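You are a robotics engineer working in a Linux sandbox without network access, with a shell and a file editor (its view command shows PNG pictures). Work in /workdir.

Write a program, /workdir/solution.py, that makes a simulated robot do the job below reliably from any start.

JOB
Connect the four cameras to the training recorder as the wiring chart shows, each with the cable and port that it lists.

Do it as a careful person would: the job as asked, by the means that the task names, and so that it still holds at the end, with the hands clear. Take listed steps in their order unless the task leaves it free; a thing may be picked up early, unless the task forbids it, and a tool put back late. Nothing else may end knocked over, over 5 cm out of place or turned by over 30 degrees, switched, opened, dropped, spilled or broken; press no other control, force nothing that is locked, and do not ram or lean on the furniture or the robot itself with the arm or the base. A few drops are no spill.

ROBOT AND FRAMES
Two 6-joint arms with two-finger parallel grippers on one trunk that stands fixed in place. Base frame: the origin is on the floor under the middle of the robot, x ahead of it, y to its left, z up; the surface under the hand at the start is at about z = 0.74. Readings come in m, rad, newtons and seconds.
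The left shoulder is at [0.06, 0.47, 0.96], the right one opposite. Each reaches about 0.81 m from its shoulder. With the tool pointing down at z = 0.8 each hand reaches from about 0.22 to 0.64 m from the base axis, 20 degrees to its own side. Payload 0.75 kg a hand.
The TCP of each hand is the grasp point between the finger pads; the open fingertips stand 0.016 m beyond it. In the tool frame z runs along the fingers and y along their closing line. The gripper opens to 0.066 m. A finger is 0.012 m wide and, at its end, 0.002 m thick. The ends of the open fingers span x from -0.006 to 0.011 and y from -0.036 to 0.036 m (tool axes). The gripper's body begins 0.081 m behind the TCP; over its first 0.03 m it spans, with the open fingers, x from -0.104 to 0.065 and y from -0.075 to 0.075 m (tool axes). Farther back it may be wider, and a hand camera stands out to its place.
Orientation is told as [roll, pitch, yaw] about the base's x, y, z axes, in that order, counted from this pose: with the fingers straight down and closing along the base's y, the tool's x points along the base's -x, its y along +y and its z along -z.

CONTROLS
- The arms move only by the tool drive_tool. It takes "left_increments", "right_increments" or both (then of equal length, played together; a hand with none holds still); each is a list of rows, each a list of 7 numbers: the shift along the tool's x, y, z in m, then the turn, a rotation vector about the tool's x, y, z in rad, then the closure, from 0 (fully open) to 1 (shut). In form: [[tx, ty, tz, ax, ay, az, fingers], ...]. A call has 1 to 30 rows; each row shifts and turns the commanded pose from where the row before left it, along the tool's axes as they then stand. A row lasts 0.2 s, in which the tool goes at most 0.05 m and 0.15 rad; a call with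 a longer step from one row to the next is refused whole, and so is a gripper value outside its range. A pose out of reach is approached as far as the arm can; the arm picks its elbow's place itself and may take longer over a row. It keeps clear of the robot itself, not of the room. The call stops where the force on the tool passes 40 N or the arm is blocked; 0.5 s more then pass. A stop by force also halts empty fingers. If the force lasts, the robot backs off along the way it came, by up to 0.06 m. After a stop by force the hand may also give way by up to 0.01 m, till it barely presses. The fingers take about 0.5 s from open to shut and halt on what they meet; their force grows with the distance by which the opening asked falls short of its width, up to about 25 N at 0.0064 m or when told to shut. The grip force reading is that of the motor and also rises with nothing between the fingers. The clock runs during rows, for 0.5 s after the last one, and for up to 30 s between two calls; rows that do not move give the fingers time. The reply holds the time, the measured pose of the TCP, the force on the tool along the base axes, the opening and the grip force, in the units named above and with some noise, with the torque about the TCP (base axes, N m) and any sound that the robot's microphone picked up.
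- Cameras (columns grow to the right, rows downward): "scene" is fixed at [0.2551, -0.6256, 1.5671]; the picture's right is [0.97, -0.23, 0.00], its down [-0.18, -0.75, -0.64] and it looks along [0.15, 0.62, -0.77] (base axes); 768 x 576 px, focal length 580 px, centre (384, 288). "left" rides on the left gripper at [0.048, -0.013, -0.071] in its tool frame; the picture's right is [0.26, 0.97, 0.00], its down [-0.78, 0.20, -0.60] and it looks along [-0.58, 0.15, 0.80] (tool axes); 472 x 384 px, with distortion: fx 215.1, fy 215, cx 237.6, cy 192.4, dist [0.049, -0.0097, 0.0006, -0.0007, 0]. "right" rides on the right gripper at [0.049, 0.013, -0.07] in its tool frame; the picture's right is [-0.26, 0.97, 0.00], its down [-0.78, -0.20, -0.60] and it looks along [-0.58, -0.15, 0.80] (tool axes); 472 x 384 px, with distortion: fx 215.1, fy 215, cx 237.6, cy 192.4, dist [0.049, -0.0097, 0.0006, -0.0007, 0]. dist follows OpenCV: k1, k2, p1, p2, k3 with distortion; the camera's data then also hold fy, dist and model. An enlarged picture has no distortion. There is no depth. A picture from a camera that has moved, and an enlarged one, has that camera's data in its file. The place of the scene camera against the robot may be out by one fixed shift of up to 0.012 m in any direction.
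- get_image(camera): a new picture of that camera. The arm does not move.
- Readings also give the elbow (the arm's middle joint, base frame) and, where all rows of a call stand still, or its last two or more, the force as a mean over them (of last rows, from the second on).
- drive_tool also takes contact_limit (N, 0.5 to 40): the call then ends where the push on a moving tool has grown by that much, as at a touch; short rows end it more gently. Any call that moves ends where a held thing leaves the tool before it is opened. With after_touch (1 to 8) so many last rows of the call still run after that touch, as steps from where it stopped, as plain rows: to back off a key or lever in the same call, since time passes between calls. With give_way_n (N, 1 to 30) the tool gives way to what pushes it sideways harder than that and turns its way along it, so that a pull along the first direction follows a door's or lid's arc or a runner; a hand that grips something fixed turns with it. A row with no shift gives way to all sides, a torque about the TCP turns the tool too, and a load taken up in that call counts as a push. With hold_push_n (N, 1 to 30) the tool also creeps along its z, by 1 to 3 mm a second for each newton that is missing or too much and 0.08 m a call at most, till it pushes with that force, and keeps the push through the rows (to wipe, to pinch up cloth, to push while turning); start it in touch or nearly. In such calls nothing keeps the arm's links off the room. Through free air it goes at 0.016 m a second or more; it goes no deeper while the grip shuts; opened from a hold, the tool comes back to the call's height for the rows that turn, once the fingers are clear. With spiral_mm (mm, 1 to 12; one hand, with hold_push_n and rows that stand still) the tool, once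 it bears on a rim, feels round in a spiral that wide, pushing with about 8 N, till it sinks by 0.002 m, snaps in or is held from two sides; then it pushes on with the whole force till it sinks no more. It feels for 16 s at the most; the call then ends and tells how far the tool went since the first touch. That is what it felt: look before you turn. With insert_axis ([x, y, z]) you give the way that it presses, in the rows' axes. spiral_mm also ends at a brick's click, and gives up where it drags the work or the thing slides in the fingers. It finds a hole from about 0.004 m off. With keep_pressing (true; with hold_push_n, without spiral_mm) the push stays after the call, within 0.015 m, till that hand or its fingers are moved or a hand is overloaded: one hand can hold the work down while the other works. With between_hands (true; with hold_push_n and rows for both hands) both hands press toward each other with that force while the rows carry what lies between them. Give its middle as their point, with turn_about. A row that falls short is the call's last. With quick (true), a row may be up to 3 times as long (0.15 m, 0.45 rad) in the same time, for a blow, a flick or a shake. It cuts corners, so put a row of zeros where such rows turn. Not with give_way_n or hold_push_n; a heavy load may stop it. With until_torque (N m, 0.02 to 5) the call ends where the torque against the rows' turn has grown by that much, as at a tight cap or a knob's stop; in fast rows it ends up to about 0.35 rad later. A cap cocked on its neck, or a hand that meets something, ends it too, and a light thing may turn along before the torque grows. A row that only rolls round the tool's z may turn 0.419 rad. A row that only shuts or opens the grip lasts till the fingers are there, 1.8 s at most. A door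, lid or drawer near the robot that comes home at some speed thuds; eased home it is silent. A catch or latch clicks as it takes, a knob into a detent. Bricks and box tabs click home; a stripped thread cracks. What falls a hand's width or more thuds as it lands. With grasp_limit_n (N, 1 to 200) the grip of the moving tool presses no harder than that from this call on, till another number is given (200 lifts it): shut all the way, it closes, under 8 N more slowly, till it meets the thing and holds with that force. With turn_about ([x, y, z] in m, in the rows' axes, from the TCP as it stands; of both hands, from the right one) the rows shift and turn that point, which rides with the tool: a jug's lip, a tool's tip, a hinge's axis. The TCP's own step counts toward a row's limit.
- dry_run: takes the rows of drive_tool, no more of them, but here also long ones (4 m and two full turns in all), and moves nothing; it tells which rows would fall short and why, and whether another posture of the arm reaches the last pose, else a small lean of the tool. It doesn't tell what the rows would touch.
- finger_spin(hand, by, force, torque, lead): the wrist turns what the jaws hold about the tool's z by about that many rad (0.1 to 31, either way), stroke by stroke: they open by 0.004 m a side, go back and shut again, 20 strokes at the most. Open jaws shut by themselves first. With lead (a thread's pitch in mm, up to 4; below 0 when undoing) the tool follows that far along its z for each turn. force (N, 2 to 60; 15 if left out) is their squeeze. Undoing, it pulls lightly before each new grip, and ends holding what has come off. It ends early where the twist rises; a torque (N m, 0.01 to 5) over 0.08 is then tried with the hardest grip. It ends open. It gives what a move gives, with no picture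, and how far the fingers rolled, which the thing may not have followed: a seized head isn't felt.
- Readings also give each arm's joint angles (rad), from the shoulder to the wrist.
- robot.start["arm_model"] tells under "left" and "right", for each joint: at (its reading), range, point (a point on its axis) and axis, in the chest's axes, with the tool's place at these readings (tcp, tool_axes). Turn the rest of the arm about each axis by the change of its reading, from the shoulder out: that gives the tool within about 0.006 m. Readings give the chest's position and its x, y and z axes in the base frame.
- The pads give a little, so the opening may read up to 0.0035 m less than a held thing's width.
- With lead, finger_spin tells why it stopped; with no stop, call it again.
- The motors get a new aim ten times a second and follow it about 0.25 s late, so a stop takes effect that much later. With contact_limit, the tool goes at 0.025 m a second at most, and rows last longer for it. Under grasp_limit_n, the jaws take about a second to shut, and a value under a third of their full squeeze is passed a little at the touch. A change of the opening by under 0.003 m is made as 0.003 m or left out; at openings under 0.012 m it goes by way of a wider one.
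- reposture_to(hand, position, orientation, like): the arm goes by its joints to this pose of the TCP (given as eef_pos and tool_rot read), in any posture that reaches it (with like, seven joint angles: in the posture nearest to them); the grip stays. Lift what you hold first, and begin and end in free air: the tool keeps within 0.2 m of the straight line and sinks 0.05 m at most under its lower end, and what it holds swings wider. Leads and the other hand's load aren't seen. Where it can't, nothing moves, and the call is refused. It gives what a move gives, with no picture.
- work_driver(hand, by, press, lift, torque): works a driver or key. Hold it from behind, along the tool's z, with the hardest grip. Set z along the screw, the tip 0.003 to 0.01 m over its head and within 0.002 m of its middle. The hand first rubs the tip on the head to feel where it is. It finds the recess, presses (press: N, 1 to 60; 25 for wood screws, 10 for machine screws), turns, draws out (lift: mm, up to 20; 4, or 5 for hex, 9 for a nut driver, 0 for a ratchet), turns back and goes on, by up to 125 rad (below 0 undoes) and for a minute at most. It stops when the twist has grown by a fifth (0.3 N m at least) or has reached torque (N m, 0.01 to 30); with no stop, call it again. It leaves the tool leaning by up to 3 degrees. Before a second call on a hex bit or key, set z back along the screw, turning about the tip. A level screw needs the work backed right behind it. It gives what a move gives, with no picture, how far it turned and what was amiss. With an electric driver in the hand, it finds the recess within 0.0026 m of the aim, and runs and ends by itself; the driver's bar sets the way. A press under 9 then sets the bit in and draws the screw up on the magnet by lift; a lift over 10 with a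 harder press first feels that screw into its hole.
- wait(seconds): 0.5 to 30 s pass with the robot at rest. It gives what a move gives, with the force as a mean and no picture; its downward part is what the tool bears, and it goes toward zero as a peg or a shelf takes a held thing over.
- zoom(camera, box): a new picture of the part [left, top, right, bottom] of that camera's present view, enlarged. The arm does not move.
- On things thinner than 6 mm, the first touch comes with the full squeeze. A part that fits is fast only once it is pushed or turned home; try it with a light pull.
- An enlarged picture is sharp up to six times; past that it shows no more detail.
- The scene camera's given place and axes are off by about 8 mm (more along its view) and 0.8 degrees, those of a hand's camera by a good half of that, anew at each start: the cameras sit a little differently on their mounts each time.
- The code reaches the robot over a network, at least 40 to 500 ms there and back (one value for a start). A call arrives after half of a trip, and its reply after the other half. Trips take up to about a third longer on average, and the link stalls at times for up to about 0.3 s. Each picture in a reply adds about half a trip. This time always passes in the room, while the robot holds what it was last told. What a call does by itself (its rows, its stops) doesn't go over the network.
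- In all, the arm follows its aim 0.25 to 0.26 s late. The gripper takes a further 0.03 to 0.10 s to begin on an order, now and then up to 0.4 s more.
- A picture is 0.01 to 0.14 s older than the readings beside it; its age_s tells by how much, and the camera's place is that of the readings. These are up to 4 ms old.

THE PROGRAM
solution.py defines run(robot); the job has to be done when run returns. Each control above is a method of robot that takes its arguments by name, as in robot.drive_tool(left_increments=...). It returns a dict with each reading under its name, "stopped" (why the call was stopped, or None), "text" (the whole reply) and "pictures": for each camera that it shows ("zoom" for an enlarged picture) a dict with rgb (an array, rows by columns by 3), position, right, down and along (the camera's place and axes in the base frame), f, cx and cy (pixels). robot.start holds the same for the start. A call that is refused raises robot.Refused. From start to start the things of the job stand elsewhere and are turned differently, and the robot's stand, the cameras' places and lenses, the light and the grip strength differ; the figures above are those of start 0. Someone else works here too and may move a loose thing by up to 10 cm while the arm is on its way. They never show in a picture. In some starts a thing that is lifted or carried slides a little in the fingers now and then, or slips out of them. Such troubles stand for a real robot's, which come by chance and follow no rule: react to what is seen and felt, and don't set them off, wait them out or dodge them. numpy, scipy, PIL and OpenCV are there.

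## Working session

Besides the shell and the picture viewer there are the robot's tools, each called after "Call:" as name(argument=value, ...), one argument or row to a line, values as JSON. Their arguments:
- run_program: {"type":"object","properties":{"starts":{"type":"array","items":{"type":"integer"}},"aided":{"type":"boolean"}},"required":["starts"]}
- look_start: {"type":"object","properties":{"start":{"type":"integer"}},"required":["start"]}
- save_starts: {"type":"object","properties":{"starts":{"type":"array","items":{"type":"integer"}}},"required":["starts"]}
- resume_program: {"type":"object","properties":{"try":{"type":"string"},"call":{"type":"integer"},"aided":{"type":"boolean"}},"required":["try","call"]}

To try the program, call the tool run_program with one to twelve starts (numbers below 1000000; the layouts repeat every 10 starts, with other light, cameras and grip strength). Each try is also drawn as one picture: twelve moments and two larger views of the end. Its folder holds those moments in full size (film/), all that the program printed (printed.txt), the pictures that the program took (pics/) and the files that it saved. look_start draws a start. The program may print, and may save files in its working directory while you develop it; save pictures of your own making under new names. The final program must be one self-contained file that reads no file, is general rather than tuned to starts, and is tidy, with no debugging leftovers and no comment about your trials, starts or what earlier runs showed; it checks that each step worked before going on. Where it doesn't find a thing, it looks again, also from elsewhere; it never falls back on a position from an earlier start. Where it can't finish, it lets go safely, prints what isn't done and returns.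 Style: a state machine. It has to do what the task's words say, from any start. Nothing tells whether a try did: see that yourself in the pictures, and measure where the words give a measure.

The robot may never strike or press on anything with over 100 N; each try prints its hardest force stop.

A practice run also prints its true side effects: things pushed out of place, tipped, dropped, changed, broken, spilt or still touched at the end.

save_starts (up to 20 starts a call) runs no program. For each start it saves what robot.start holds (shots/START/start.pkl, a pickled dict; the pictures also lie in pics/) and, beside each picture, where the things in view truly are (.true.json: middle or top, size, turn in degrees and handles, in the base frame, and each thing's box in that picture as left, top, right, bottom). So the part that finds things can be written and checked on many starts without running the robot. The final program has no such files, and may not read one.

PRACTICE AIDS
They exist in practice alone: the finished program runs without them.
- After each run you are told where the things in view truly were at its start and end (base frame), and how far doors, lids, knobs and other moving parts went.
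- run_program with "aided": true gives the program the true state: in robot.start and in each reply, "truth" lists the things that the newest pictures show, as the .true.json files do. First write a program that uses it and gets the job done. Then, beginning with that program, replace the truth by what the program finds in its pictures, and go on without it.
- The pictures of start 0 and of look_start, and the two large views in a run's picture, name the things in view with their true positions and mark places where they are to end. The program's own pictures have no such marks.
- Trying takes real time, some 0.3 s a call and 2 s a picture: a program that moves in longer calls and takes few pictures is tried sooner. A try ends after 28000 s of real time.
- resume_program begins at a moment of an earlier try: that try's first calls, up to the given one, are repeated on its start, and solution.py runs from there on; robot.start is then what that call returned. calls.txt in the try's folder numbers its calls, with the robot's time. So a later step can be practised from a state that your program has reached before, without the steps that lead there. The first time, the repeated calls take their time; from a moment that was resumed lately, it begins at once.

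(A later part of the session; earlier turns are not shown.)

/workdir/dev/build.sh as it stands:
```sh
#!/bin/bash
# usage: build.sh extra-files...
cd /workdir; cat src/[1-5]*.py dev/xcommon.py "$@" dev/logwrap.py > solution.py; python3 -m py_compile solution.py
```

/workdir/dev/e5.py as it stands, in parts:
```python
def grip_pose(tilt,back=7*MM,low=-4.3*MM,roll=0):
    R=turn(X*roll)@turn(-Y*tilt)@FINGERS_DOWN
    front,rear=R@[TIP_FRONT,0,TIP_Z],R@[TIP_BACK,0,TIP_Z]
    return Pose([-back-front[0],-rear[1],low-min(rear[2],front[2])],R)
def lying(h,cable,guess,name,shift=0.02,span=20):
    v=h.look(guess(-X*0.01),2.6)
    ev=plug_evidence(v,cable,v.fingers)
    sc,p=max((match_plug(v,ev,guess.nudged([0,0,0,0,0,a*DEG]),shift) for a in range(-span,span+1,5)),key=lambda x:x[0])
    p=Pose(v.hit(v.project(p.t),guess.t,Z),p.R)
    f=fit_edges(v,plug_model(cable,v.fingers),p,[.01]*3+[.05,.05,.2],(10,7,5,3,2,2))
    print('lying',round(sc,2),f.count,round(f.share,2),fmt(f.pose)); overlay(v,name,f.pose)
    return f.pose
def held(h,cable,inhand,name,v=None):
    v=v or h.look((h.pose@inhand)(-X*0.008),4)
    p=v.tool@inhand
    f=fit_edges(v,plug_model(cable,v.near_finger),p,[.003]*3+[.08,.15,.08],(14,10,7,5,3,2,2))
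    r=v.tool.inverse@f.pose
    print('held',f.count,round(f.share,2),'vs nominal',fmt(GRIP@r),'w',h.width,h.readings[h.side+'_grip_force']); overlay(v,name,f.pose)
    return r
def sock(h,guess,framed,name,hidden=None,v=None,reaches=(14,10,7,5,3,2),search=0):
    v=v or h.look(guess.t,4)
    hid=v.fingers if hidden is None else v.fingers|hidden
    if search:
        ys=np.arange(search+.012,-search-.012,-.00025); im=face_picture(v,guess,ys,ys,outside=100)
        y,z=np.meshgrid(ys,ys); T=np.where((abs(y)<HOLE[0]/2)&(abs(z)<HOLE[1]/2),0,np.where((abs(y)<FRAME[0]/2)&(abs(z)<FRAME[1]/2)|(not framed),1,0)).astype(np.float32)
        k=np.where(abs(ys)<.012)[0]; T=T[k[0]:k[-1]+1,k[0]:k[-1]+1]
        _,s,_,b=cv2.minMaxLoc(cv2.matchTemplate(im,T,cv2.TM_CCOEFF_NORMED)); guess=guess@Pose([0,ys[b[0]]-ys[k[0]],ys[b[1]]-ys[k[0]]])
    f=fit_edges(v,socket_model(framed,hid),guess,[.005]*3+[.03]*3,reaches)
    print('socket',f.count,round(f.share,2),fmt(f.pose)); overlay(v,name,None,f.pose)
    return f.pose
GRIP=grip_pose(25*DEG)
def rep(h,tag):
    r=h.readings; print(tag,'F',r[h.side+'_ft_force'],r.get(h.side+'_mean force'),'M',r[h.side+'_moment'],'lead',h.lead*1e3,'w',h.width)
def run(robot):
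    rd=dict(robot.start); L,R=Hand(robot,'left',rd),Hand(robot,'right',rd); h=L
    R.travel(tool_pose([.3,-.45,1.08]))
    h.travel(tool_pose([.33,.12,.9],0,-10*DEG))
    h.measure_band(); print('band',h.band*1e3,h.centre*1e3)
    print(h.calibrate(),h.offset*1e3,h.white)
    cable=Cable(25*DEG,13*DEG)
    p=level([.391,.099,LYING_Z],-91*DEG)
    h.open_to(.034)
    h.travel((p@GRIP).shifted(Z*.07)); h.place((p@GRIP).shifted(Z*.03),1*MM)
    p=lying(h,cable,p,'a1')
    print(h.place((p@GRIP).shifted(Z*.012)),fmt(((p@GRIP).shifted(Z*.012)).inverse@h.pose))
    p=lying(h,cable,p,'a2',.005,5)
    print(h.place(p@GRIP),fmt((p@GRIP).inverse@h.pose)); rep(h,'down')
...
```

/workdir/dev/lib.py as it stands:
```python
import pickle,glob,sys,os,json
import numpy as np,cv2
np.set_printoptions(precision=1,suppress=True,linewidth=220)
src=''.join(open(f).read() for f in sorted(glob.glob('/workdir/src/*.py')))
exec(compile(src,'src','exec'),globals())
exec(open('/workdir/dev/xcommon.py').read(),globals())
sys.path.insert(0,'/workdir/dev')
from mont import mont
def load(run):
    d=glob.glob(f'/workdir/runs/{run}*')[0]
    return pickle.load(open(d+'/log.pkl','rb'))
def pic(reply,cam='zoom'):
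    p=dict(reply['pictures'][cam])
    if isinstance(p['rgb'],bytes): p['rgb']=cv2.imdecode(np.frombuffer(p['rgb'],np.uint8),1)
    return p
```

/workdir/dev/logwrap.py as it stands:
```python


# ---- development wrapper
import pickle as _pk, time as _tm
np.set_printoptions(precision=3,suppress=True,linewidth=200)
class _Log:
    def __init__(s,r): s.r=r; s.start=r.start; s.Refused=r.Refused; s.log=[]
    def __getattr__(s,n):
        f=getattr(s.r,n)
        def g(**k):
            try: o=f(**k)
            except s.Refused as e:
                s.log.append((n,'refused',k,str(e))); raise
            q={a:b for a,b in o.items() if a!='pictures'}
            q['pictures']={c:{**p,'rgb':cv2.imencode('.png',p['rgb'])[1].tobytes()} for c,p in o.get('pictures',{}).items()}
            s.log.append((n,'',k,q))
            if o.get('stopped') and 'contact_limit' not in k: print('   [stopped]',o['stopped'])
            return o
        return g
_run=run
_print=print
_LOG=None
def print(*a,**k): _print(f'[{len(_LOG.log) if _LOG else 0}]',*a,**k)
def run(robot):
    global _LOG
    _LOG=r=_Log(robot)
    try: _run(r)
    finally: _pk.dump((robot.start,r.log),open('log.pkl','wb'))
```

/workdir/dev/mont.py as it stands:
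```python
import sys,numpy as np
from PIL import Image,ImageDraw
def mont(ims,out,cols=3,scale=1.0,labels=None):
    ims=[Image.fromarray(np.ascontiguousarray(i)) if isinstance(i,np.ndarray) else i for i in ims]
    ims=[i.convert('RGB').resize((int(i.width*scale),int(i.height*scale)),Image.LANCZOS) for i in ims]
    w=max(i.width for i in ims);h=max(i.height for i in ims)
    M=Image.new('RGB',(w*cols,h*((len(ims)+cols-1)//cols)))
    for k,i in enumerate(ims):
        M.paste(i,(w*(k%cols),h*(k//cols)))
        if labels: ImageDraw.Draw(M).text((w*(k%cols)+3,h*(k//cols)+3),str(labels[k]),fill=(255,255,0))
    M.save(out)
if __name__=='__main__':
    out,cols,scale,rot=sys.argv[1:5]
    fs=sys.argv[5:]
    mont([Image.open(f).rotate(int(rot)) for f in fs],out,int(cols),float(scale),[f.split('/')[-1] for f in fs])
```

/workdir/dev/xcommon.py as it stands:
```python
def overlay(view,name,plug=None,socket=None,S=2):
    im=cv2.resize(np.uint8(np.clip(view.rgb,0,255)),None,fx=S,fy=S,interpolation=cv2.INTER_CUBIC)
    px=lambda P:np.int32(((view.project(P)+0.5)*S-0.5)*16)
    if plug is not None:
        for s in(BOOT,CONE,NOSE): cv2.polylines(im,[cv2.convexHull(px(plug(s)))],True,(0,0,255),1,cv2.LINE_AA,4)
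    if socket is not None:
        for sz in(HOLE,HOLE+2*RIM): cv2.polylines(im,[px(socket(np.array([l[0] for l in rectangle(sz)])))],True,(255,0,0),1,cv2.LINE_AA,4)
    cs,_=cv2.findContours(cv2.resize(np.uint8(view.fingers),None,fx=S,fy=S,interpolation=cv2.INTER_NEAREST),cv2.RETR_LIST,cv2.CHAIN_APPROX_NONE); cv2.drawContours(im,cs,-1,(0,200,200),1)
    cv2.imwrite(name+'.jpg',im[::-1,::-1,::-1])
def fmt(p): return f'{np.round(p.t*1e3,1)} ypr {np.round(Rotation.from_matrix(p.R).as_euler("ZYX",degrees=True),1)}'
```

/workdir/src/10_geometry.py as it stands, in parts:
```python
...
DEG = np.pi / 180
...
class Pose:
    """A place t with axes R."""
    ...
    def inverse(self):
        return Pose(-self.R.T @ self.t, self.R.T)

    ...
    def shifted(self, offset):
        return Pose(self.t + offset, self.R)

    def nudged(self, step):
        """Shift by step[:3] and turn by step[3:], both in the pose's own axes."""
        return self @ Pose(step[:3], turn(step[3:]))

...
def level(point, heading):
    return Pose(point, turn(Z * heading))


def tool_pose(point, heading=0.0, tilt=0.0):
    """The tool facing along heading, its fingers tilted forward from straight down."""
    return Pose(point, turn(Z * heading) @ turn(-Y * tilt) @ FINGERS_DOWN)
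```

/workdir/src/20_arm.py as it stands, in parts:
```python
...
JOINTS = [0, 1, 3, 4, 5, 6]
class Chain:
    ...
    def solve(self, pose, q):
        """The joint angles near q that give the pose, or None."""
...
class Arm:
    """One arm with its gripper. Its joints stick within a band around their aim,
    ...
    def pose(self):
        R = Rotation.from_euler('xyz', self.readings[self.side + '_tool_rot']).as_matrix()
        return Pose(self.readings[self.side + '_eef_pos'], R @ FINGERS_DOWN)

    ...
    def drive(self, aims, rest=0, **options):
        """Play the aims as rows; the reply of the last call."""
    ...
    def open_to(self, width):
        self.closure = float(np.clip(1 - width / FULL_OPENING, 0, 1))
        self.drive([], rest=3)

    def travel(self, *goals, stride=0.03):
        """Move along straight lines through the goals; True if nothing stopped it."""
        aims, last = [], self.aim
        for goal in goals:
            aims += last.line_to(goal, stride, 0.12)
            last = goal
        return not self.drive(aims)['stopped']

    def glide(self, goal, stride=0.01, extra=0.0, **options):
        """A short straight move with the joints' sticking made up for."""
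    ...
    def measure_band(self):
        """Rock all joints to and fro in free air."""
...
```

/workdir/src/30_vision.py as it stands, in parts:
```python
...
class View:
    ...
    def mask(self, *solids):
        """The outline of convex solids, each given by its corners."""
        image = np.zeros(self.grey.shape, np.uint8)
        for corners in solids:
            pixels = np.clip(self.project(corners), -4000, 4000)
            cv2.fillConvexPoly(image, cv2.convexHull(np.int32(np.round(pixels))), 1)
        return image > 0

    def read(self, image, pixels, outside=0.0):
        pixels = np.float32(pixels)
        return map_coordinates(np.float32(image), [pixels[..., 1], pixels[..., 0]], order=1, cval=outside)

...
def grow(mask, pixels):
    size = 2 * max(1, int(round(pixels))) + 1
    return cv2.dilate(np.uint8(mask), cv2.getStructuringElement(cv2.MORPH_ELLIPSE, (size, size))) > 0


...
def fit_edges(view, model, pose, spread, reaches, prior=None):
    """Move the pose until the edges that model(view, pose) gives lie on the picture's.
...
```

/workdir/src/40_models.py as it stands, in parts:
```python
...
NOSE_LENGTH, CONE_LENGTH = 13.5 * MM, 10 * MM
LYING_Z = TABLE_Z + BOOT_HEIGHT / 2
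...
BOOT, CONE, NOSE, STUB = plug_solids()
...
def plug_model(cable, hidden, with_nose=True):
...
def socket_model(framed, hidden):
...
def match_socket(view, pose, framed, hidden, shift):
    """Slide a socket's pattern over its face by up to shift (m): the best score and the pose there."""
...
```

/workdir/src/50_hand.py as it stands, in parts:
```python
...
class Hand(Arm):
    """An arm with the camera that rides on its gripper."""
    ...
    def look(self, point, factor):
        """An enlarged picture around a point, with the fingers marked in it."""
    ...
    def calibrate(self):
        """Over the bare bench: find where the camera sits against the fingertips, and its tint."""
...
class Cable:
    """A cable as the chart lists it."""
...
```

```bash
cd /workdir/dev; cat > plot.py <<'E'
import numpy as np,cv2
COL=[(200,0,0),(0,140,0),(0,0,220),(200,0,200),(0,160,200),(100,100,100),(0,0,0)]
def plot(series,title='',w=520,h=330,eq=False):
    im=np.full((h,w,3),255,np.uint8)
    xs=np.concatenate([np.asarray(s[0],float) for s in series]); ys=np.concatenate([np.asarray(s[1],float) for s in series])
    x0,x1,y0,y1=xs.min(),xs.max()+1e-9,ys.min(),ys.max()+1e-9
    if eq:
        s=max((x1-x0)/(w-60),(y1-y0)/(h-45)); x1=x0+s*(w-60); y1=y0+s*(h-45)
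    P=lambda x,y:(int(45+(x-x0)/(x1-x0)*(w-60)),int(h-25-(y-y0)/(y1-y0)*(h-45)))
    for a,b,ver in((x0,x1,1),(y0,y1,0)):
        st=10**np.floor(np.log10((b-a)/4)); st*=next(k for k in(1,2,5,10) if (b-a)/(st*k)<=10)
        for v in np.arange(np.ceil(a/st)*st,b,st):
            p,q=(P(v,y0),P(v,y1)) if ver else (P(x0,v),P(x1,v))
            cv2.line(im,p,q,(225,225,225)); cv2.putText(im,f'{v:.4g}',(p[0]-10,h-8) if ver else (2,p[1]+4),0,.35,(0,0,0))
    for k,s in enumerate(series):
        pts=[P(x,y) for x,y in zip(s[0],s[1])]
        if len(s)<3: cv2.polylines(im,[np.int32(pts)],False,COL[k%7],1,cv2.LINE_AA)
        for p in pts: cv2.circle(im,p,2,COL[k%7],-1)
    cv2.putText(im,title,(50,14),0,.45,(0,0,0)); return im
E
cat > a12.py <<'E'
from lib import *
from plot import plot
start,log=load('008'); side='left'
rd=dict(start); h=Arm(None,side,rd); aim=h.aim
T,Q,A,RAW,P,PA=[],[],[],[],[],[]
for i,(n,tag,k,r) in enumerate(log):
    rd.update(r)
    for row in k.get(side+'_increments',[]): aim=aim.nudged(np.array(row[:6]))
    q=h.joints; T.append(r['time_s']);Q.append(q*1e3);A.append(h.chain.solve(aim,q)*1e3);RAW.append(np.array(rd['left_joint angles'])[JOINTS]*1e3);P.append(h.pose.t*1e3);PA.append(aim.t*1e3)
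T,Q,A,RAW,P,PA=map(np.array,(T,Q,A,RAW,P,PA))
ims=[plot([(T[1:16],(A-Q)[1:16,j]) for j in range(6)],'creep lead')]
for j in range(6):
    s=slice(15+32*j,48+32*j); n=np.arange(33)
    ims.append(plot([(n,(A[s,j]-A[s,j][0])),(n,Q[s,j]-A[s,j][0]),(n,RAW[s,j]-A[s,j][0])]+[(n,Q[s,k]-Q[s,k][0],'.') for k in range(6) if k!=j][:4],f'joint {j}'))
for a in range(3):
    s=slice(207+40*a,248+40*a); n=np.arange(41)
    ims.append(plot([(n,P[s,k]-PA[s,k][0]) for k in range(3)]+[(n,PA[s,a]-PA[s,a][0])],f'axis {a}'))
mont(ims,'/tmp/m.png',3)
E
python3 a12.py
```

```text
(no output)
```

View /tmp/m.png

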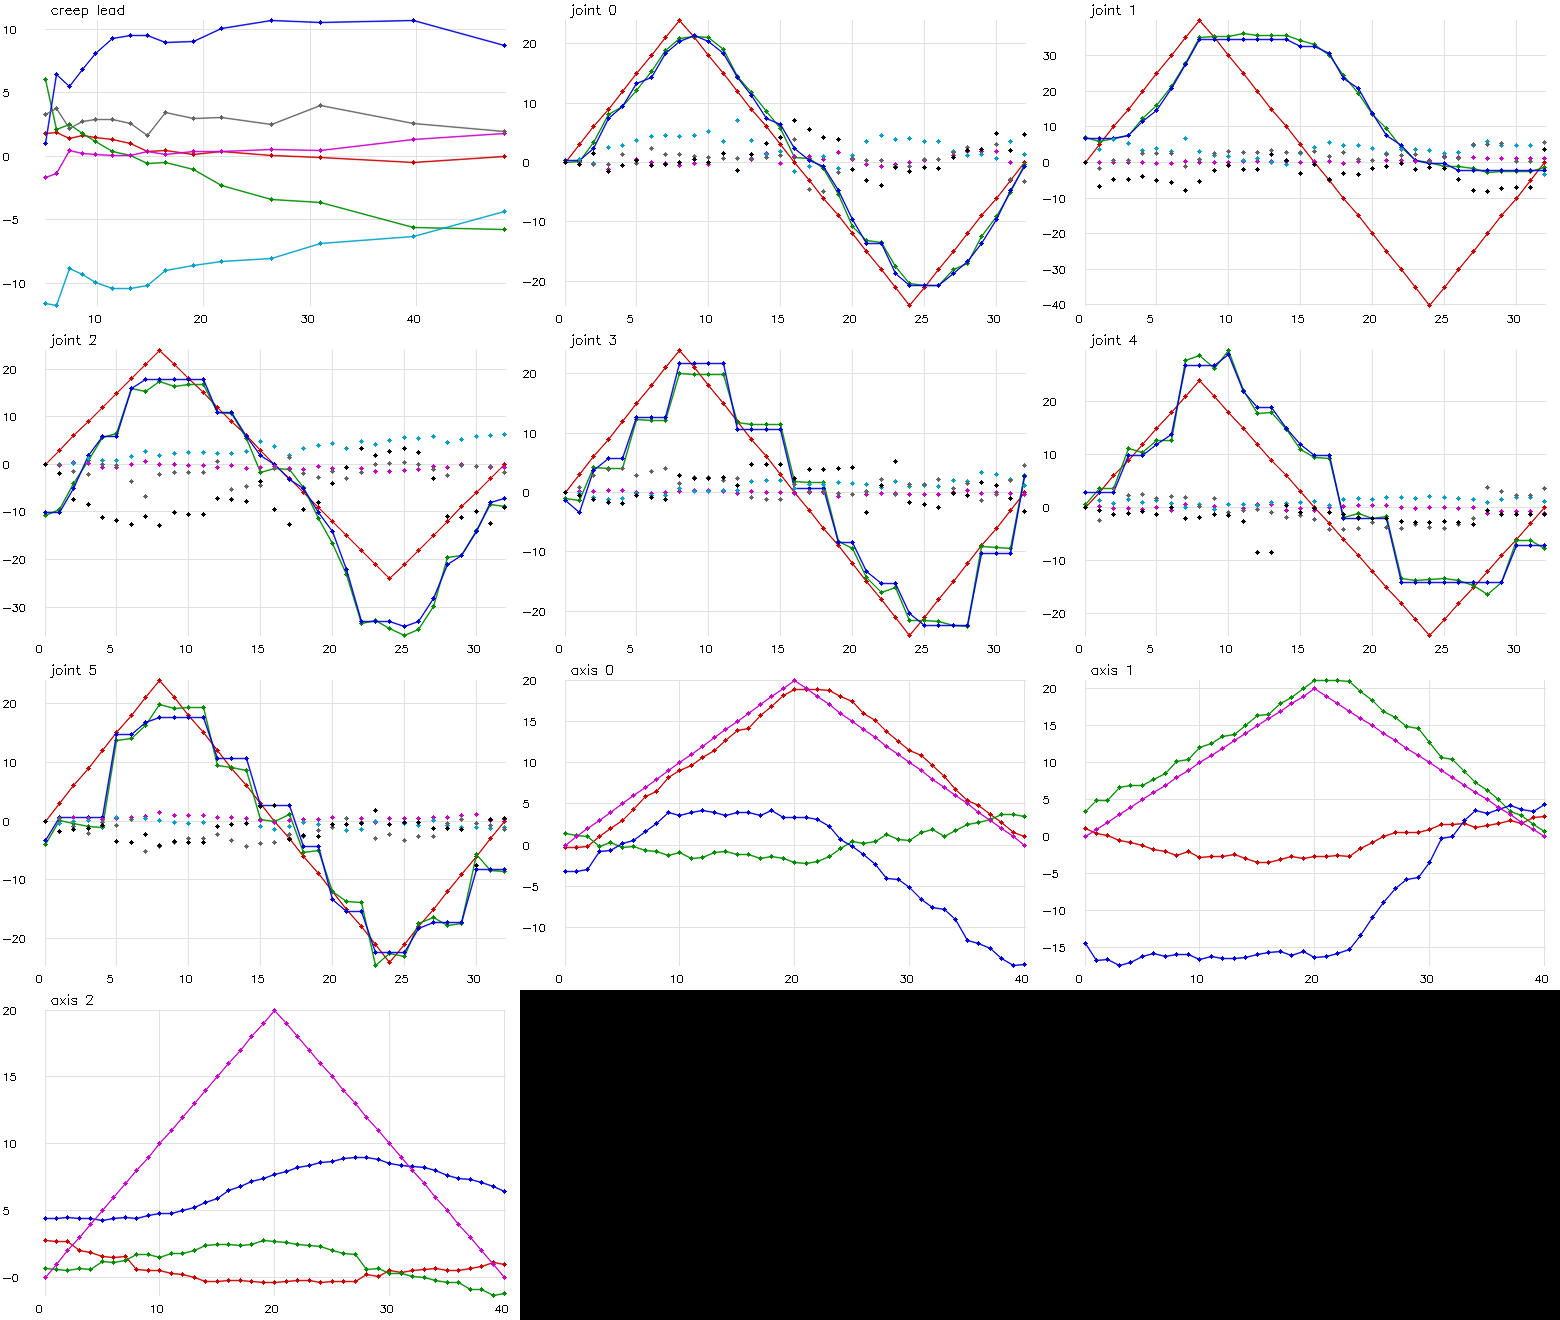

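```bash
cd /workdir; python3 - <<'E'
s=open('dev/e5.py').read()
head=s.split('def sock(')[0]
open('dev/xe.py','w').write(head+'''
GRIP=grip_pose(25*DEG)
def rep(h,tag):
    r=h.readings; print(tag,'F',r[h.side+'_ft_force'],'M',r[h.side+'_moment'],'lead',np.round(h.lead*1e3,1),'w',h.width)
def both(h,cable,ih,S,framed,name,shift=.012,sp=.005):
    v=h.look(((h.pose@ih)(X*.002)+S.t)/2,3.4)
    f=fit_edges(v,plug_model(cable,v.near_finger),v.tool@ih,[.003]*3+[.08,.15,.08],(14,10,7,5,3,2,2)); ih=v.tool.inverse@f.pose
    hid=v.fingers|grow(v.mask(f.pose(NOSE),f.pose(BOOT)),3)
    sc,p=match_socket(v,S,framed,hid,shift)
    g=fit_edges(v,socket_model(framed,hid),p,[sp]*3+[.01]*3,(6,4,3,2))
    print(name,'plug',f.count,round(f.share,2),fmt(GRIP@ih),'| sock',round(sc,2),g.count,round(g.share,2),fmt(g.pose),'| tip',fmt(g.pose.inverse@f.pose@Pose(X*NOSE_LENGTH)))
    overlay(v,name,f.pose,g.pose)
    return ih,(g.pose if sc>.6 else S)
def extra(h): print('    ',[l for l in h.readings['text'].split('\\n') if not l.startswith(('left_','right_','chest','time','left j','right j'))])
''')
E
cat > dev/e7.py <<'E'
def run(robot):
    rd=dict(robot.start); L,R=Hand(robot,'left',rd),Hand(robot,'right',rd); h=L
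    R.travel(tool_pose([.3,-.45,1.08]))
    h.travel(tool_pose([.33,.12,.9],0,-10*DEG))
    h.measure_band(); print('band',h.band*1e3,h.centre*1e3)
    print(h.calibrate(),h.offset*1e3,h.white)
    cable=Cable(25*DEG,13*DEG)
    p=level([.391,.099,LYING_Z],-91*DEG)
    h.open_to(.034)
    h.travel((p@GRIP).shifted(Z*.07)); h.glide((p@GRIP).shifted(Z*.03))
    p=lying(h,cable,p,'a1')
    h.glide((p@GRIP).shifted(Z*.012))
    p=lying(h,cable,p,'a2',.005,5)
    h.glide(p@GRIP); rep(h,'down')
    h.open_to(0); h.drive([],rest=2); rep(h,'shut')
    ih=held(h,cable,GRIP.inverse,'a4')
    h.glide(h.pose.shifted(Z*.05))
    S=level([.457,.005,.778],-2*DEG)
    tip=lambda: S.inverse@h.pose@ih@Pose(X*NOSE_LENGTH)
    def goal(gap,y=0,z=0): return S@Pose([-gap-NOSE_LENGTH,y,z])@ih.inverse
    h.travel(goal(.05,0,.02))
    for k,(gap,y,z) in enumerate(((.03,-.006,-.002),(.02,-.005,-.003),(.012,-.004,-.003),(.006,-.003,-.003))):
        h.glide(goal(gap,y,z)); h.drive([],rest=2)
        ih,S=both(h,cable,ih,S,True,f'b{k}',sp=.01)
    h.glide(goal(.02)); 
    for gap in (.012,.007,.003,.003):
        h.glide(goal(gap)); print(gap,fmt(tip()))
    both(h,cable,ih,S,True,'c0',.003,.002)
    axis=h.aim.R.T@S.R[:,0]
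    h.drive([],rest=3,hold_push_n=20,spiral_mm=3,insert_axis=[float(a) for a in axis]); rep(h,'spiral'); print(fmt(tip())); print(h.readings['text'])
    both(h,cable,ih,S,True,'c1',.003,.002)
    h.drive([],rest=5); rep(h,'rest'); print(fmt(tip())); extra(h)
    h.open_to(.024); v=h.look(S.t,3); overlay(v,'d0'); rep(h,'open'); print(fmt(tip()))
    h.travel(h.aim@Pose(-Z*.05)); v=h.look(S.t,3); overlay(v,'d1');rep(h,'up')
E
dev/build.sh dev/xe.py dev/e7.py
```

```text
(no output)
```

Call:
run_program(
  starts=[0],
)

```text
start 0: the program ran to its end; ended at 60 s after 46 calls; force stops 1, the hardest at 40 N; side effects: none; picture: runs/009_start0/film.png
truly, at the start (base frame, m): red network cable middle [0.344, 0.314, 0.743]; red plug middle [0.255, 0.158, 0.745], turned 163.0 degrees; red plug middle [0.3, 0.13, 0.745], turned 163.0 degrees; green network cable middle [0.372, -0.231, 0.743]; green plug middle [0.349, -0.048, 0.745], turned -2.0 degrees; green plug middle [0.397, -0.049, 0.745], turned -2.0 degrees; orange network cable middle [0.412, 0.3, 0.745]; orange plug middle [0.391, 0.109, 0.745], turned 179.0 degrees; orange plug middle [0.431, 0.128, 0.745], turned 174.0 degrees; purple network cable middle [0.288, -0.235, 0.743]; purple plug middle [0.254, -0.055, 0.745], turned 4.0 degrees; purple plug middle [0.302, -0.051, 0.745], turned 4.0 degrees
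truly, at the end (base frame, m): red network cable middle [0.343, 0.314, 0.743]; red plug middle [0.254, 0.158, 0.745], turned 165.0 degrees; red plug middle [0.299, 0.13, 0.746], turned 163.0 degrees; green network cable middle [0.372, -0.231, 0.743]; green plug middle [0.349, -0.048, 0.745], turned -2.0 degrees; green plug middle [0.397, -0.049, 0.745], turned -2.0 degrees; orange network cable middle [0.365, 0.141, 0.75]; orange plug middle [0.454, 0.013, 0.772], turned -88.0 degrees; orange plug middle [0.457, -0.009, 0.745], turned -170.0 degrees; purple network cable middle [0.288, -0.235, 0.743]; purple plug middle [0.302, -0.051, 0.745], turned 4.0 degrees; teal t-shirt middle [0.321, -0.786, 0.786], its own corners (two of the hem, then the upper outer ends) [[0.364, -0.688, 0.742], [0.345, -0.72, 0.741], [0.281, -0.69, 0.771], [0.296, -0.69, 0.744]], the middle of its top edge [0.3, -0.845, 0.819], 12% lying open
8 -0.   1. ] ypr [-0.5  0.   0.3] | sock 0.93 99 1.0 [457.7   5.6 777.8] ypr [-1.7 -1.1 -0.7] | tip [-6. -4. -3.] ypr [-0.1  0.2 -0.2]
[35] 0.012 [-9.7  1.8  0.4] ypr [ 0.1 -0.3 -0.1]
[36] 0.007 [-8.9 -0.1  0.2] ypr [-0.1  0.1 -0.1]
[37] 0.003 [-3.2 -0.6  0.4] ypr [-0.1  0.1 -0.1]
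[38] 0.003 [-2.4 -0.1  0.5] ypr [ 0.1 -0.1  0.1]
[39] c0 plug 112 0.82 [-0.9 -0.   1.1] ypr [-0.5 -0.   0.1] | sock 0.72 66 1.0 [458.3   6.  777.5] ypr [-1.7 -1.1 -0.7] | tip [-2.8 -0.8  1.3] ypr [ 0.1 -0.  -0.2]
[40]    [stopped] stopped in row 3 (left hand): the force on the tool passed its limit at 40 N (the readings are from after the stop); the commanded pose is now the measured one
[40] spiral F [8.5, -14.4, 2.4] M [0.28, 0.08, 0.12] lead [0. 0. 0. 0. 0. 0.] w 0.0129
[40] [16.   1.8 -4. ] ypr [0.7 2.  1.7]
[40] time_s: 54.5
left_eef_pos: [0.4458, 0.0071, 0.7871]
left_tool_rot: [0.014, -0.421, -0.014]
left_ft_force: [8.5, -14.4, 2.4]
left_mean force: [-16.08, 15.78, 3.63]
left_moment: [0.28, 0.08, 0.12]
left_width: 0.0129
left_grip_force: 25.1
left_joint angles: [0.991, 0.951, 0.0, 1.019, -0.428, 0.983, 1.183]
left_elbow: [0.213, 0.2369, 1.0859]
right_eef_pos: [0.3015, -0.4502, 1.0793]
right_tool_rot: [0.011, 0.005, -0.002]
right_ft_force: [4.5, 1.4, 4.0]
right_mean force: [1.45, 0.42, 0.0]
right_moment: [-0.04, 0.29, 0.0]
right_width: 0.066
right_grip_force: 0.1
right_joint angles: [0.073, -0.38, 0.0, 1.89, 0.01, 1.637, 0.073]
right_elbow: [0.004, -0.474, 1.2611]
left joints allow a turn about the tool's z of: [4.189, -1.745]
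the left tool went since the first touch: [0.0109, 0.0013, -0.0017]
chest position: [-0.0001, 0.0001, 0.9601]
chest axes: [[1.0, 0.0, 0.0001], [0.0, 1.0, 0.0], [-0.0001, 0.0, 1.0]]
stops so far: 1, the hardest at 40 N
stopped in row 3 (left hand): the force on the tool passed its limit at 40 N (the readings are from after the stop); the commanded pose is now the measured one
[41] c1 plug 136 0.93 [-1.7  0.   1.8] ypr [ 0.4 -0.6 -0. ] | sock 0.28 9 1.0 [457.3   6.4 778.6] ypr [-1.7 -1.1 -0.7] | tip [16.   1.3 -3.8] ypr [1.6 1.4 1.4]
[42] rest F [8.6, -12.6, 1.1] M [0.3, 0.09, 0.17] lead [ 0.   0.8 -1.6 -0.1  1.5  1.6] w 0.0129
[42] [15.9  1.7 -4. ] ypr [0.6 2.  1.7]
[42]      ['stops so far: 1, the hardest at 40 N']
[44] open F [6.8, -10.6, -0.7] M [0.33, 0.04, 0.09] lead [ 0.6  0.8 -6.4 -8.   3.5  1.4] w 0.024
[44] [14.3  2.4 -6.2] ypr [0.8 2.4 1.6]
[46] up F [10.0, -16.2, -4.6] M [-0.23, -0.18, -0.2] lead [  3.  -24.3   3.4  -5.6  10.1   4.9] w 0.024
```

```bash
cd /workdir; head -12 runs/009*/printed.txt; python3 dev/mont.py /tmp/m.png 3 0.55 0 runs/009_start0/{b0,b2,c0,c1,d0,d1}.jpg; python3 - <<'E'
import json
for f in ('shots/0/pics/000_scene.true.json',):
    try: print(open(f).read()[:1500])
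    except Exception as e: print(e)
E
ls shots/0 shots/0/pics
```

```text
[8] band [ 8.26  37.035  8.879  2.578  6.427  7.609] [-0.553 -2.012 -3.142 -0.429 -1.853 -0.091]
[9] True [-0.799 -0.192  3.129] [1.005 1.008 0.987]
[13] lying 0.93 154 1.0 [391.9  97.  746.9] ypr [-91.9  -0.8   2.3]
[15] lying 0.97 157 1.0 [391.3  97.6 747.3] ypr [-91.9  -0.2   1.8]
[16] down F [-8.8, 7.4, 4.4] M [-0.06, -0.15, 0.09] lead [ 4.9 10.1 -2.9 -0.3 -7.6  6.5] w 0.0339
[18] shut F [-2.0, 2.3, 5.3] M [0.12, 0.17, -0.1] lead [ 4.   9.5 -2.4 -7.5 -2.8 11.9] w 0.0129
[19] held 174 1.0 vs nominal [-1.  -0.   1.2] ypr [-0.2  0.1  0.1] w 0.0129 24.8
[24] b0 plug 103 1.0 [-0.6  0.   0.9] ypr [-0.6 -0.1  0.1] | sock 0.92 126 1.0 [457.    4.9 777.5] ypr [-1.7 -0.5 -0.6] | tip [-28.2  -3.5  -3.9] ypr [-0.8  0.6  1. ]
[27] b1 plug 109 1.0 [-1.  -0.1  1.1] ypr [-0.5 -0.   0.1] | sock 0.95 124 1.0 [456.7   4.8 777.7] ypr [-1.7 -0.6 -0.7] | tip [-19.7  -5.3  -2.5] ypr [ 0.3  0.2 -0. ]
[30] b2 plug 114 0.99 [-1.  -0.   1.1] ypr [-0.5  0.1  0.3] | sock 0.93 94 1.0 [457.4   5.4 777.7] ypr [-1.7 -0.8 -0.7] | tip [-12.3  -3.7  -2.2] ypr [-0.1  0.5  0.1]
[33] b3 plug 111 0.93 [-0.8 -0.   1. ] ypr [-0.5  0.   0.3] | sock 0.93 99 1.0 [457.7   5.6 777.8] ypr [-1.7 -1.1 -0.7] | tip [-6. -4. -3.] ypr [-0.1  0.2 -0.2]
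[35] 0.012 [-9.7  1.8  0.4] ypr [ 0.1 -0.3 -0.1]
{"time_s": 0.0, "things": [{"name": "red network cable", "centre": [0.344, 0.314, 0.743], "corners": [[0.262, 0.18, 0.745], [0.306, 0.153, 0.745], [0.422, 0.427, 0.742], [0.379, 0.443, 0.742]], "top_z": 0.745, "box": [297, 159, 355, 256]}, {"name": "red plug", "centre": [0.255, 0.158, 0.745], "size": [0.014, 0.011, 0.047], "yaw": 163.0, "tilt": 90, "foot_top_z": [0.74, 0.751], "box": [289, 254, 297, 270]}, {"name": "red plug", "centre": [0.3, 0.13, 0.745], "size": [0.014, 0.011, 0.047], "yaw": 163.0, "tilt": 90, "foot_top_z": [0.74, 0.751], "box": [314, 256, 323, 276]}, {"name": "green network cable", "centre": [0.372, -0.231, 0.743], "corners": [[0.349, -0.071, 0.745], [0.354, -0.369, 0.742], [0.4, -0.37, 0.742], [0.397, -0.073, 0.745]], "top_z": 0.745, "box": [364, 341, 448, 525]}, {"name": "green plug", "centre": [0.349, -0.048, 0.745], "size": [0.014, 0.011, 0.047], "yaw": -2.0, "tilt": 90, "foot_top_z": [0.74, 0.751], "box": [357, 323, 368, 347]}, {"name": "green plug", "centre": [0.397, -0.049, 0.745], "size": [0.014, 0.011, 0.047], "yaw": -2.0, "tilt": 90, "foot_top_z": [0.74, 0.751], "box": [384, 319, 396, 343]}, {"name": "orange network cable", "centre": [0.412, 0.3, 0.745], "corners": [[0.382, 0.438, 0.748], [0.392, 0.133, 0.745], [0.434, 0.151, 0.745], [0.42, 0.438, 0.746]], "top_z": 0.748, "box": [329, 156, 386, 256]}, {"name": "orange plug", "centre": [0.391, 0.109, 0.745], "size": [0.014, 0.011, 0.047], "yaw": 179.0, "tilt": 90, "foot_top_z": [0.74, 0.751], "box
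shots/0:
pics
start.pkl

shots/0/pics:
000_left.json
000_left.png
000_left.true.json
000_right.json
000_right.png
000_right.true.json
000_scene.json
000_scene.png
000_scene.true.json
```

View /tmp/m.png

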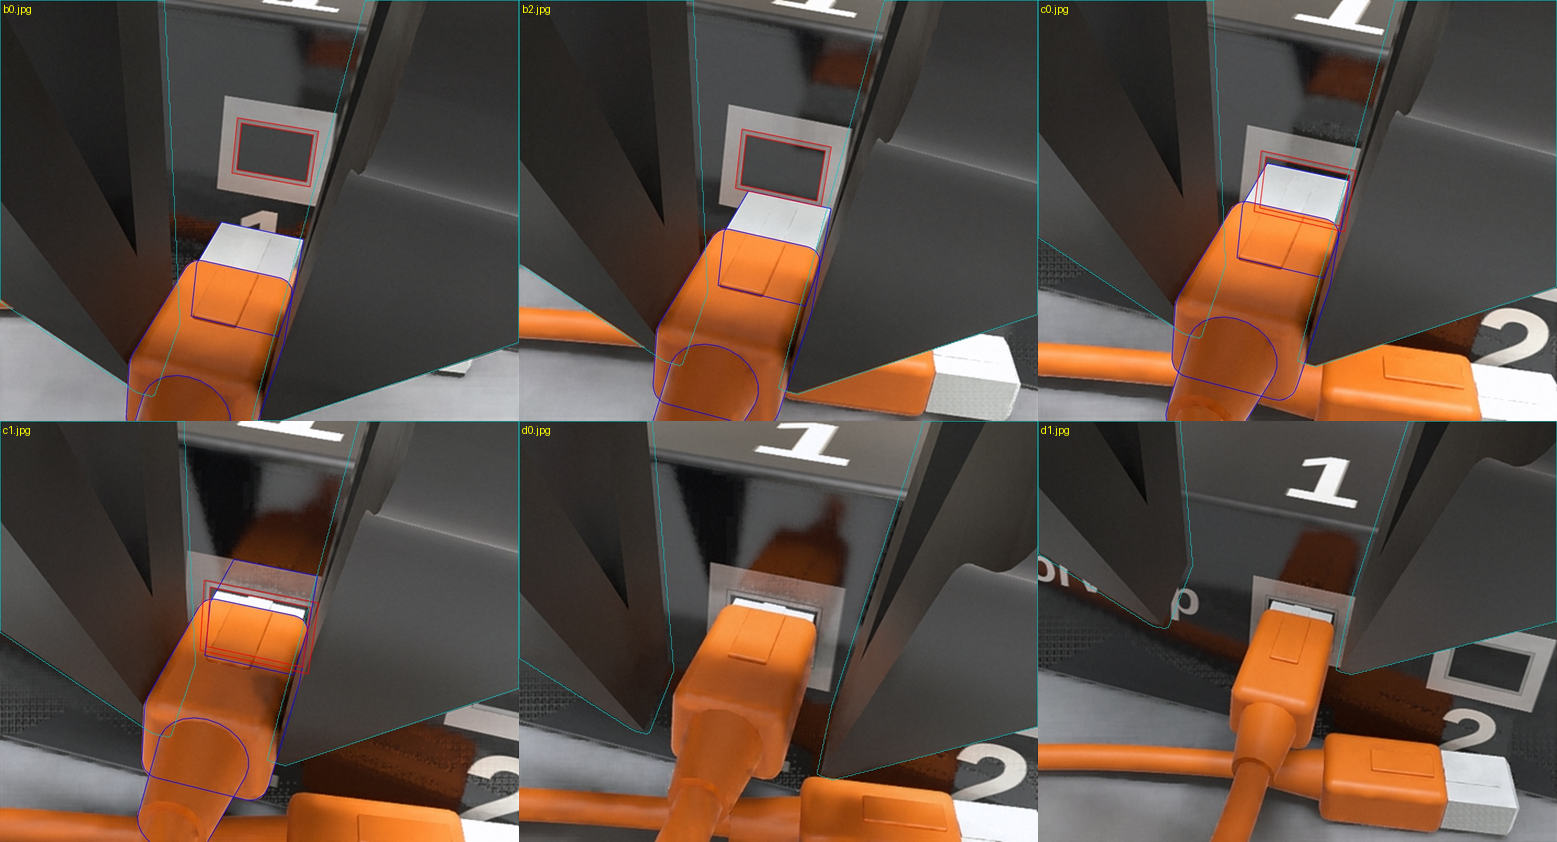

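```bash
cd /workdir; cat > dev/logwrap.py <<'E'


# ---- development wrapper
import pickle as _pk, time as _tm, io as _io, glob as _gl, traceback as _tb
np.set_printoptions(precision=3,suppress=True,linewidth=200)
def _dec(q):
    q=dict(q); q['pictures']={c:{**p,'rgb':cv2.imdecode(np.frombuffer(p['rgb'],np.uint8),1)} for c,p in q['pictures'].items()}; return q
class _Log:
    def __init__(s,r): s.r=r; s.start=r.start; s.Refused=r.Refused; s.log=[]; s.replay=[]; s.base=0
    def __getattr__(s,n):
        if n.startswith('__'): raise AttributeError(n)
        f=getattr(s.r,n)
        def g(**k):
            if len(s.log)<len(s.replay):
                e=s.replay[len(s.log)]; s.log.append(e)
                if e[0]!=n: print('REPLAY MISMATCH',e[0],n)
                if e[1]: raise s.Refused(e[3])
                return _dec(e[3])
            try: o=f(**k)
            except s.Refused as e:
                s.log.append((n,'refused',k,str(e))); raise
            q={a:b for a,b in o.items() if a!='pictures'}
            q['pictures']={c:{**p,'rgb':cv2.imencode('.png',p['rgb'])[1].tobytes()} for c,p in o.get('pictures',{}).items()}
            s.log.append((n,'',k,q))
            if o.get('stopped') and 'contact_limit' not in k: print('   [stopped]',o['stopped'][:110])
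            for l in o.get('text','').split('\n'):
                if any(w in l for w in('sound','heard','click','thud','microphone')): print('   [sound]',l)
            return o
        return g
_run=run
_print=print
_LOG=None
def print(*a,**k):
    if not _LOG or len(_LOG.log)>=len(_LOG.replay): _print(f'[{len(_LOG.log) if _LOG else 0}]',*a,**k)
def run(robot):
    global _LOG
    _LOG=r=_Log(robot)
    if 'REPLAY' in globals():
        r.start,log=_pk.load(open(_gl.glob(f'/workdir/runs/{REPLAY[0]}*')[0]+'/log.pkl','rb')); r.replay=log[:REPLAY[1]]
    try: _run(r)
    finally: _pk.dump((r.start,r.log),open('log.pkl','wb'))
E
python3 - <<'E'
s=open('dev/e7.py').read().split("    axis=")[0]
open('dev/e7head.py','w').write(s)
open('dev/e8.py','w').write("REPLAY=('009',39)\n"+s+'''
    def see(name):
        v=h.look((h.pose@ih)(X*.0),5); overlay(v,name)
    for k in range(14):
        if h.drive([h.aim.shifted(S.R[:,0]*.003)],rest=1)['stopped']: break
        rep(h,f'push {k}'); print('    ',fmt(tip())); see(f'p{k:02d}')
    for k in range(24):
        h.drive([h.aim.shifted(-S.R[:,0]*.003)],rest=1)
        rep(h,f'pull {k}'); print('    ',fmt(tip())); see(f'q{k:02d}')
''')
E
dev/build.sh dev/xe.py dev/e8.py
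```

```text
(no output)
```

Call:
resume_program(
  try="runs/009_start0",
  call=39,
)

```text
start 0: the program ran to its end; ended at 97 s after 71 calls; force stops 1, the hardest at 40 N; side effects: cw orange cable a is still touched; picture: runs/010_start0/film.png
truly, at the start (base frame, m): red network cable middle [0.344, 0.314, 0.743]; red plug middle [0.255, 0.158, 0.745], turned 163.0 degrees; red plug middle [0.3, 0.13, 0.745], turned 163.0 degrees; green network cable middle [0.372, -0.231, 0.743]; green plug middle [0.349, -0.048, 0.745], turned -2.0 degrees; green plug middle [0.397, -0.049, 0.745], turned -2.0 degrees; orange network cable middle [0.412, 0.3, 0.745]; orange plug middle [0.391, 0.109, 0.745], turned 179.0 degrees; orange plug middle [0.431, 0.128, 0.745], turned 174.0 degrees; purple network cable middle [0.288, -0.235, 0.743]; purple plug middle [0.254, -0.055, 0.745], turned 4.0 degrees; purple plug middle [0.302, -0.051, 0.745], turned 4.0 degrees
truly, at the end (base frame, m): red network cable middle [0.339, 0.315, 0.743]; red plug middle [0.249, 0.16, 0.745], turned 161.0 degrees; red plug middle [0.262, 0.149, 0.746], turned 146.0 degrees; green network cable middle [0.372, -0.231, 0.743]; green plug middle [0.349, -0.048, 0.745], turned -2.0 degrees; green plug middle [0.397, -0.049, 0.745], turned -2.0 degrees; orange network cable middle [0.331, 0.143, 0.747]; orange plug middle [0.372, 0.006, 0.754], turned -90.0 degrees; orange plug middle [0.43, -0.015, 0.745], turned -170.0 degrees; purple network cable middle [0.288, -0.235, 0.743]; purple plug middle [0.302, -0.051, 0.745], turned 4.0 degrees; teal t-shirt middle [0.321, -0.786, 0.786], its own corners (two of the hem, then the upper outer ends)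 [[0.364, -0.688, 0.742], [0.345, -0.72, 0.741], [0.281, -0.69, 0.771], [0.296, -0.69, 0.744]], the middle of its top edge [0.3, -0.845, 0.819], 12% lying open
M [0.29, 0.12, 0.14] lead [  4.5 -15.3  -3.3   5.6   1.4  -2.1] w 0.0129
[79]      [-21.1  -8.4 -19.8] ypr [-0.5  2.4  1.5]
[81] pull 9 F [10.9, -16.4, -5.0] M [0.31, 0.11, 0.14] lead [  4.6 -15.5  -2.5   5.7  -0.1  -1.8] w 0.0129
[81]      [-24.   -8.2 -19.6] ypr [-0.5  2.4  1.5]
[83] pull 10 F [11.0, -17.1, -4.2] M [0.27, 0.11, 0.1] lead [  4.1 -14.9  -3.7   5.9   0.2  -2.6] w 0.0129
[83]      [-27.3  -8.2 -19.6] ypr [-0.5  2.4  1.5]
[85] pull 11 F [9.7, -15.5, -5.1] M [0.27, 0.12, 0.15] lead [  4.2 -15.4  -2.8   5.7  -0.1  -2.3] w 0.0129
[85]      [-30.2  -8.3 -19.6] ypr [-0.5  2.4  1.5]
[87] pull 12 F [10.1, -16.2, -4.9] M [0.31, 0.09, 0.12] lead [  4.3 -14.2  -5.1   5.9   1.   -2.8] w 0.0129
[87]      [-33.3  -8.  -19.6] ypr [-0.5  2.4  1.5]
[89] pull 13 F [9.6, -16.3, -4.9] M [0.3, 0.1, 0.13] lead [  4.2 -14.6  -4.6   5.8   0.8  -2.8] w 0.0129
[89]      [-36.3  -8.1 -19.6] ypr [-0.5  2.4  1.5]
[91] pull 14 F [8.2, -15.0, -6.0] M [0.23, 0.14, 0.11] lead [  3.4 -19.4  -2.7   3.   -1.1  -1. ] w 0.0129
[91]      [-40.4  -7.8 -22. ] ypr [-0.5  2.6  1.8]
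[93] pull 15 F [8.9, -16.3, -6.4] M [0.3, 0.16, 0.12] lead [  1.7 -20.   -1.3   2.8  -2.4  -2.2] w 0.0129
[93]      [-44.1  -8.5 -22. ] ypr [-0.5  2.6  1.8]
[95] pull 16 F [9.0, -15.5, -6.7] M [0.18, 0.14, 0.13] lead [  0.  -19.4  -2.4   5.4  -2.2  -5.6] w 0.0129
[95]      [-47.5  -8.8 -21.7] ypr [-0.5  2.5  1.8]
[97] pull 17 F [9.0, -16.1, -6.5] M [0.29, 0.12, 0.16] lead [  2.9 -19.2  -0.3   4.2  -3.1  -1.4] w 0.0129
[97]      [-49.   -8.3 -21. ] ypr [-0.5  2.5  1.8]
[99] pull 18 F [9.1, -17.4, -6.5] M [0.29, 0.11, 0.12] lead [  1.9 -19.   -3.7   5.3  -0.7  -4.2] w 0.0129
[99]      [-52.8  -8.1 -21.8] ypr [-0.5  2.5  1.8]
[101] pull 19 F [9.4, -16.2, -5.4] M [0.26, 0.13, 0.1] lead [  3.  -19.8  -4.    5.7  -0.2  -3.8] w 0.0129
[101]      [-55.3  -7.6 -22.2] ypr [-0.5  2.5  1.8]
[103] pull 20 F [7.9, -17.3, -5.8] M [0.31, 0.13, 0.15] lead [  3.1 -21.4  -1.7   5.3  -0.8  -3.3] w 0.0129
[103]      [-58.1  -7.8 -22.5] ypr [-0.5  2.5  1.8]
[105] pull 21 F [6.9, -17.2, -5.2] M [0.32, 0.13, 0.15] lead [  1.8 -19.7  -1.9   4.8  -2.6  -3.6] w 0.0129
[105]      [-61.7  -8.1 -21.6] ypr [-0.5  2.5  1.8]
[107] pull 22 F [8.5, -15.7, -5.0] M [0.29, 0.12, 0.13] lead [  2.4 -20.8   1.1   3.8  -4.1  -1.7] w 0.0129
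[107]      [-64.2  -8.4 -21.3] ypr [-0.5  2.5  1.8]
[109] pull 23 F [8.8, -14.2, -6.6] M [0.2, 0.09, 0.09] lead [  1.5 -19.6  -0.6   6.2  -2.6  -4.4] w 0.0129
[109]      [-67.3  -8.6 -20.9] ypr [-0.5  2.4  1.8]
```

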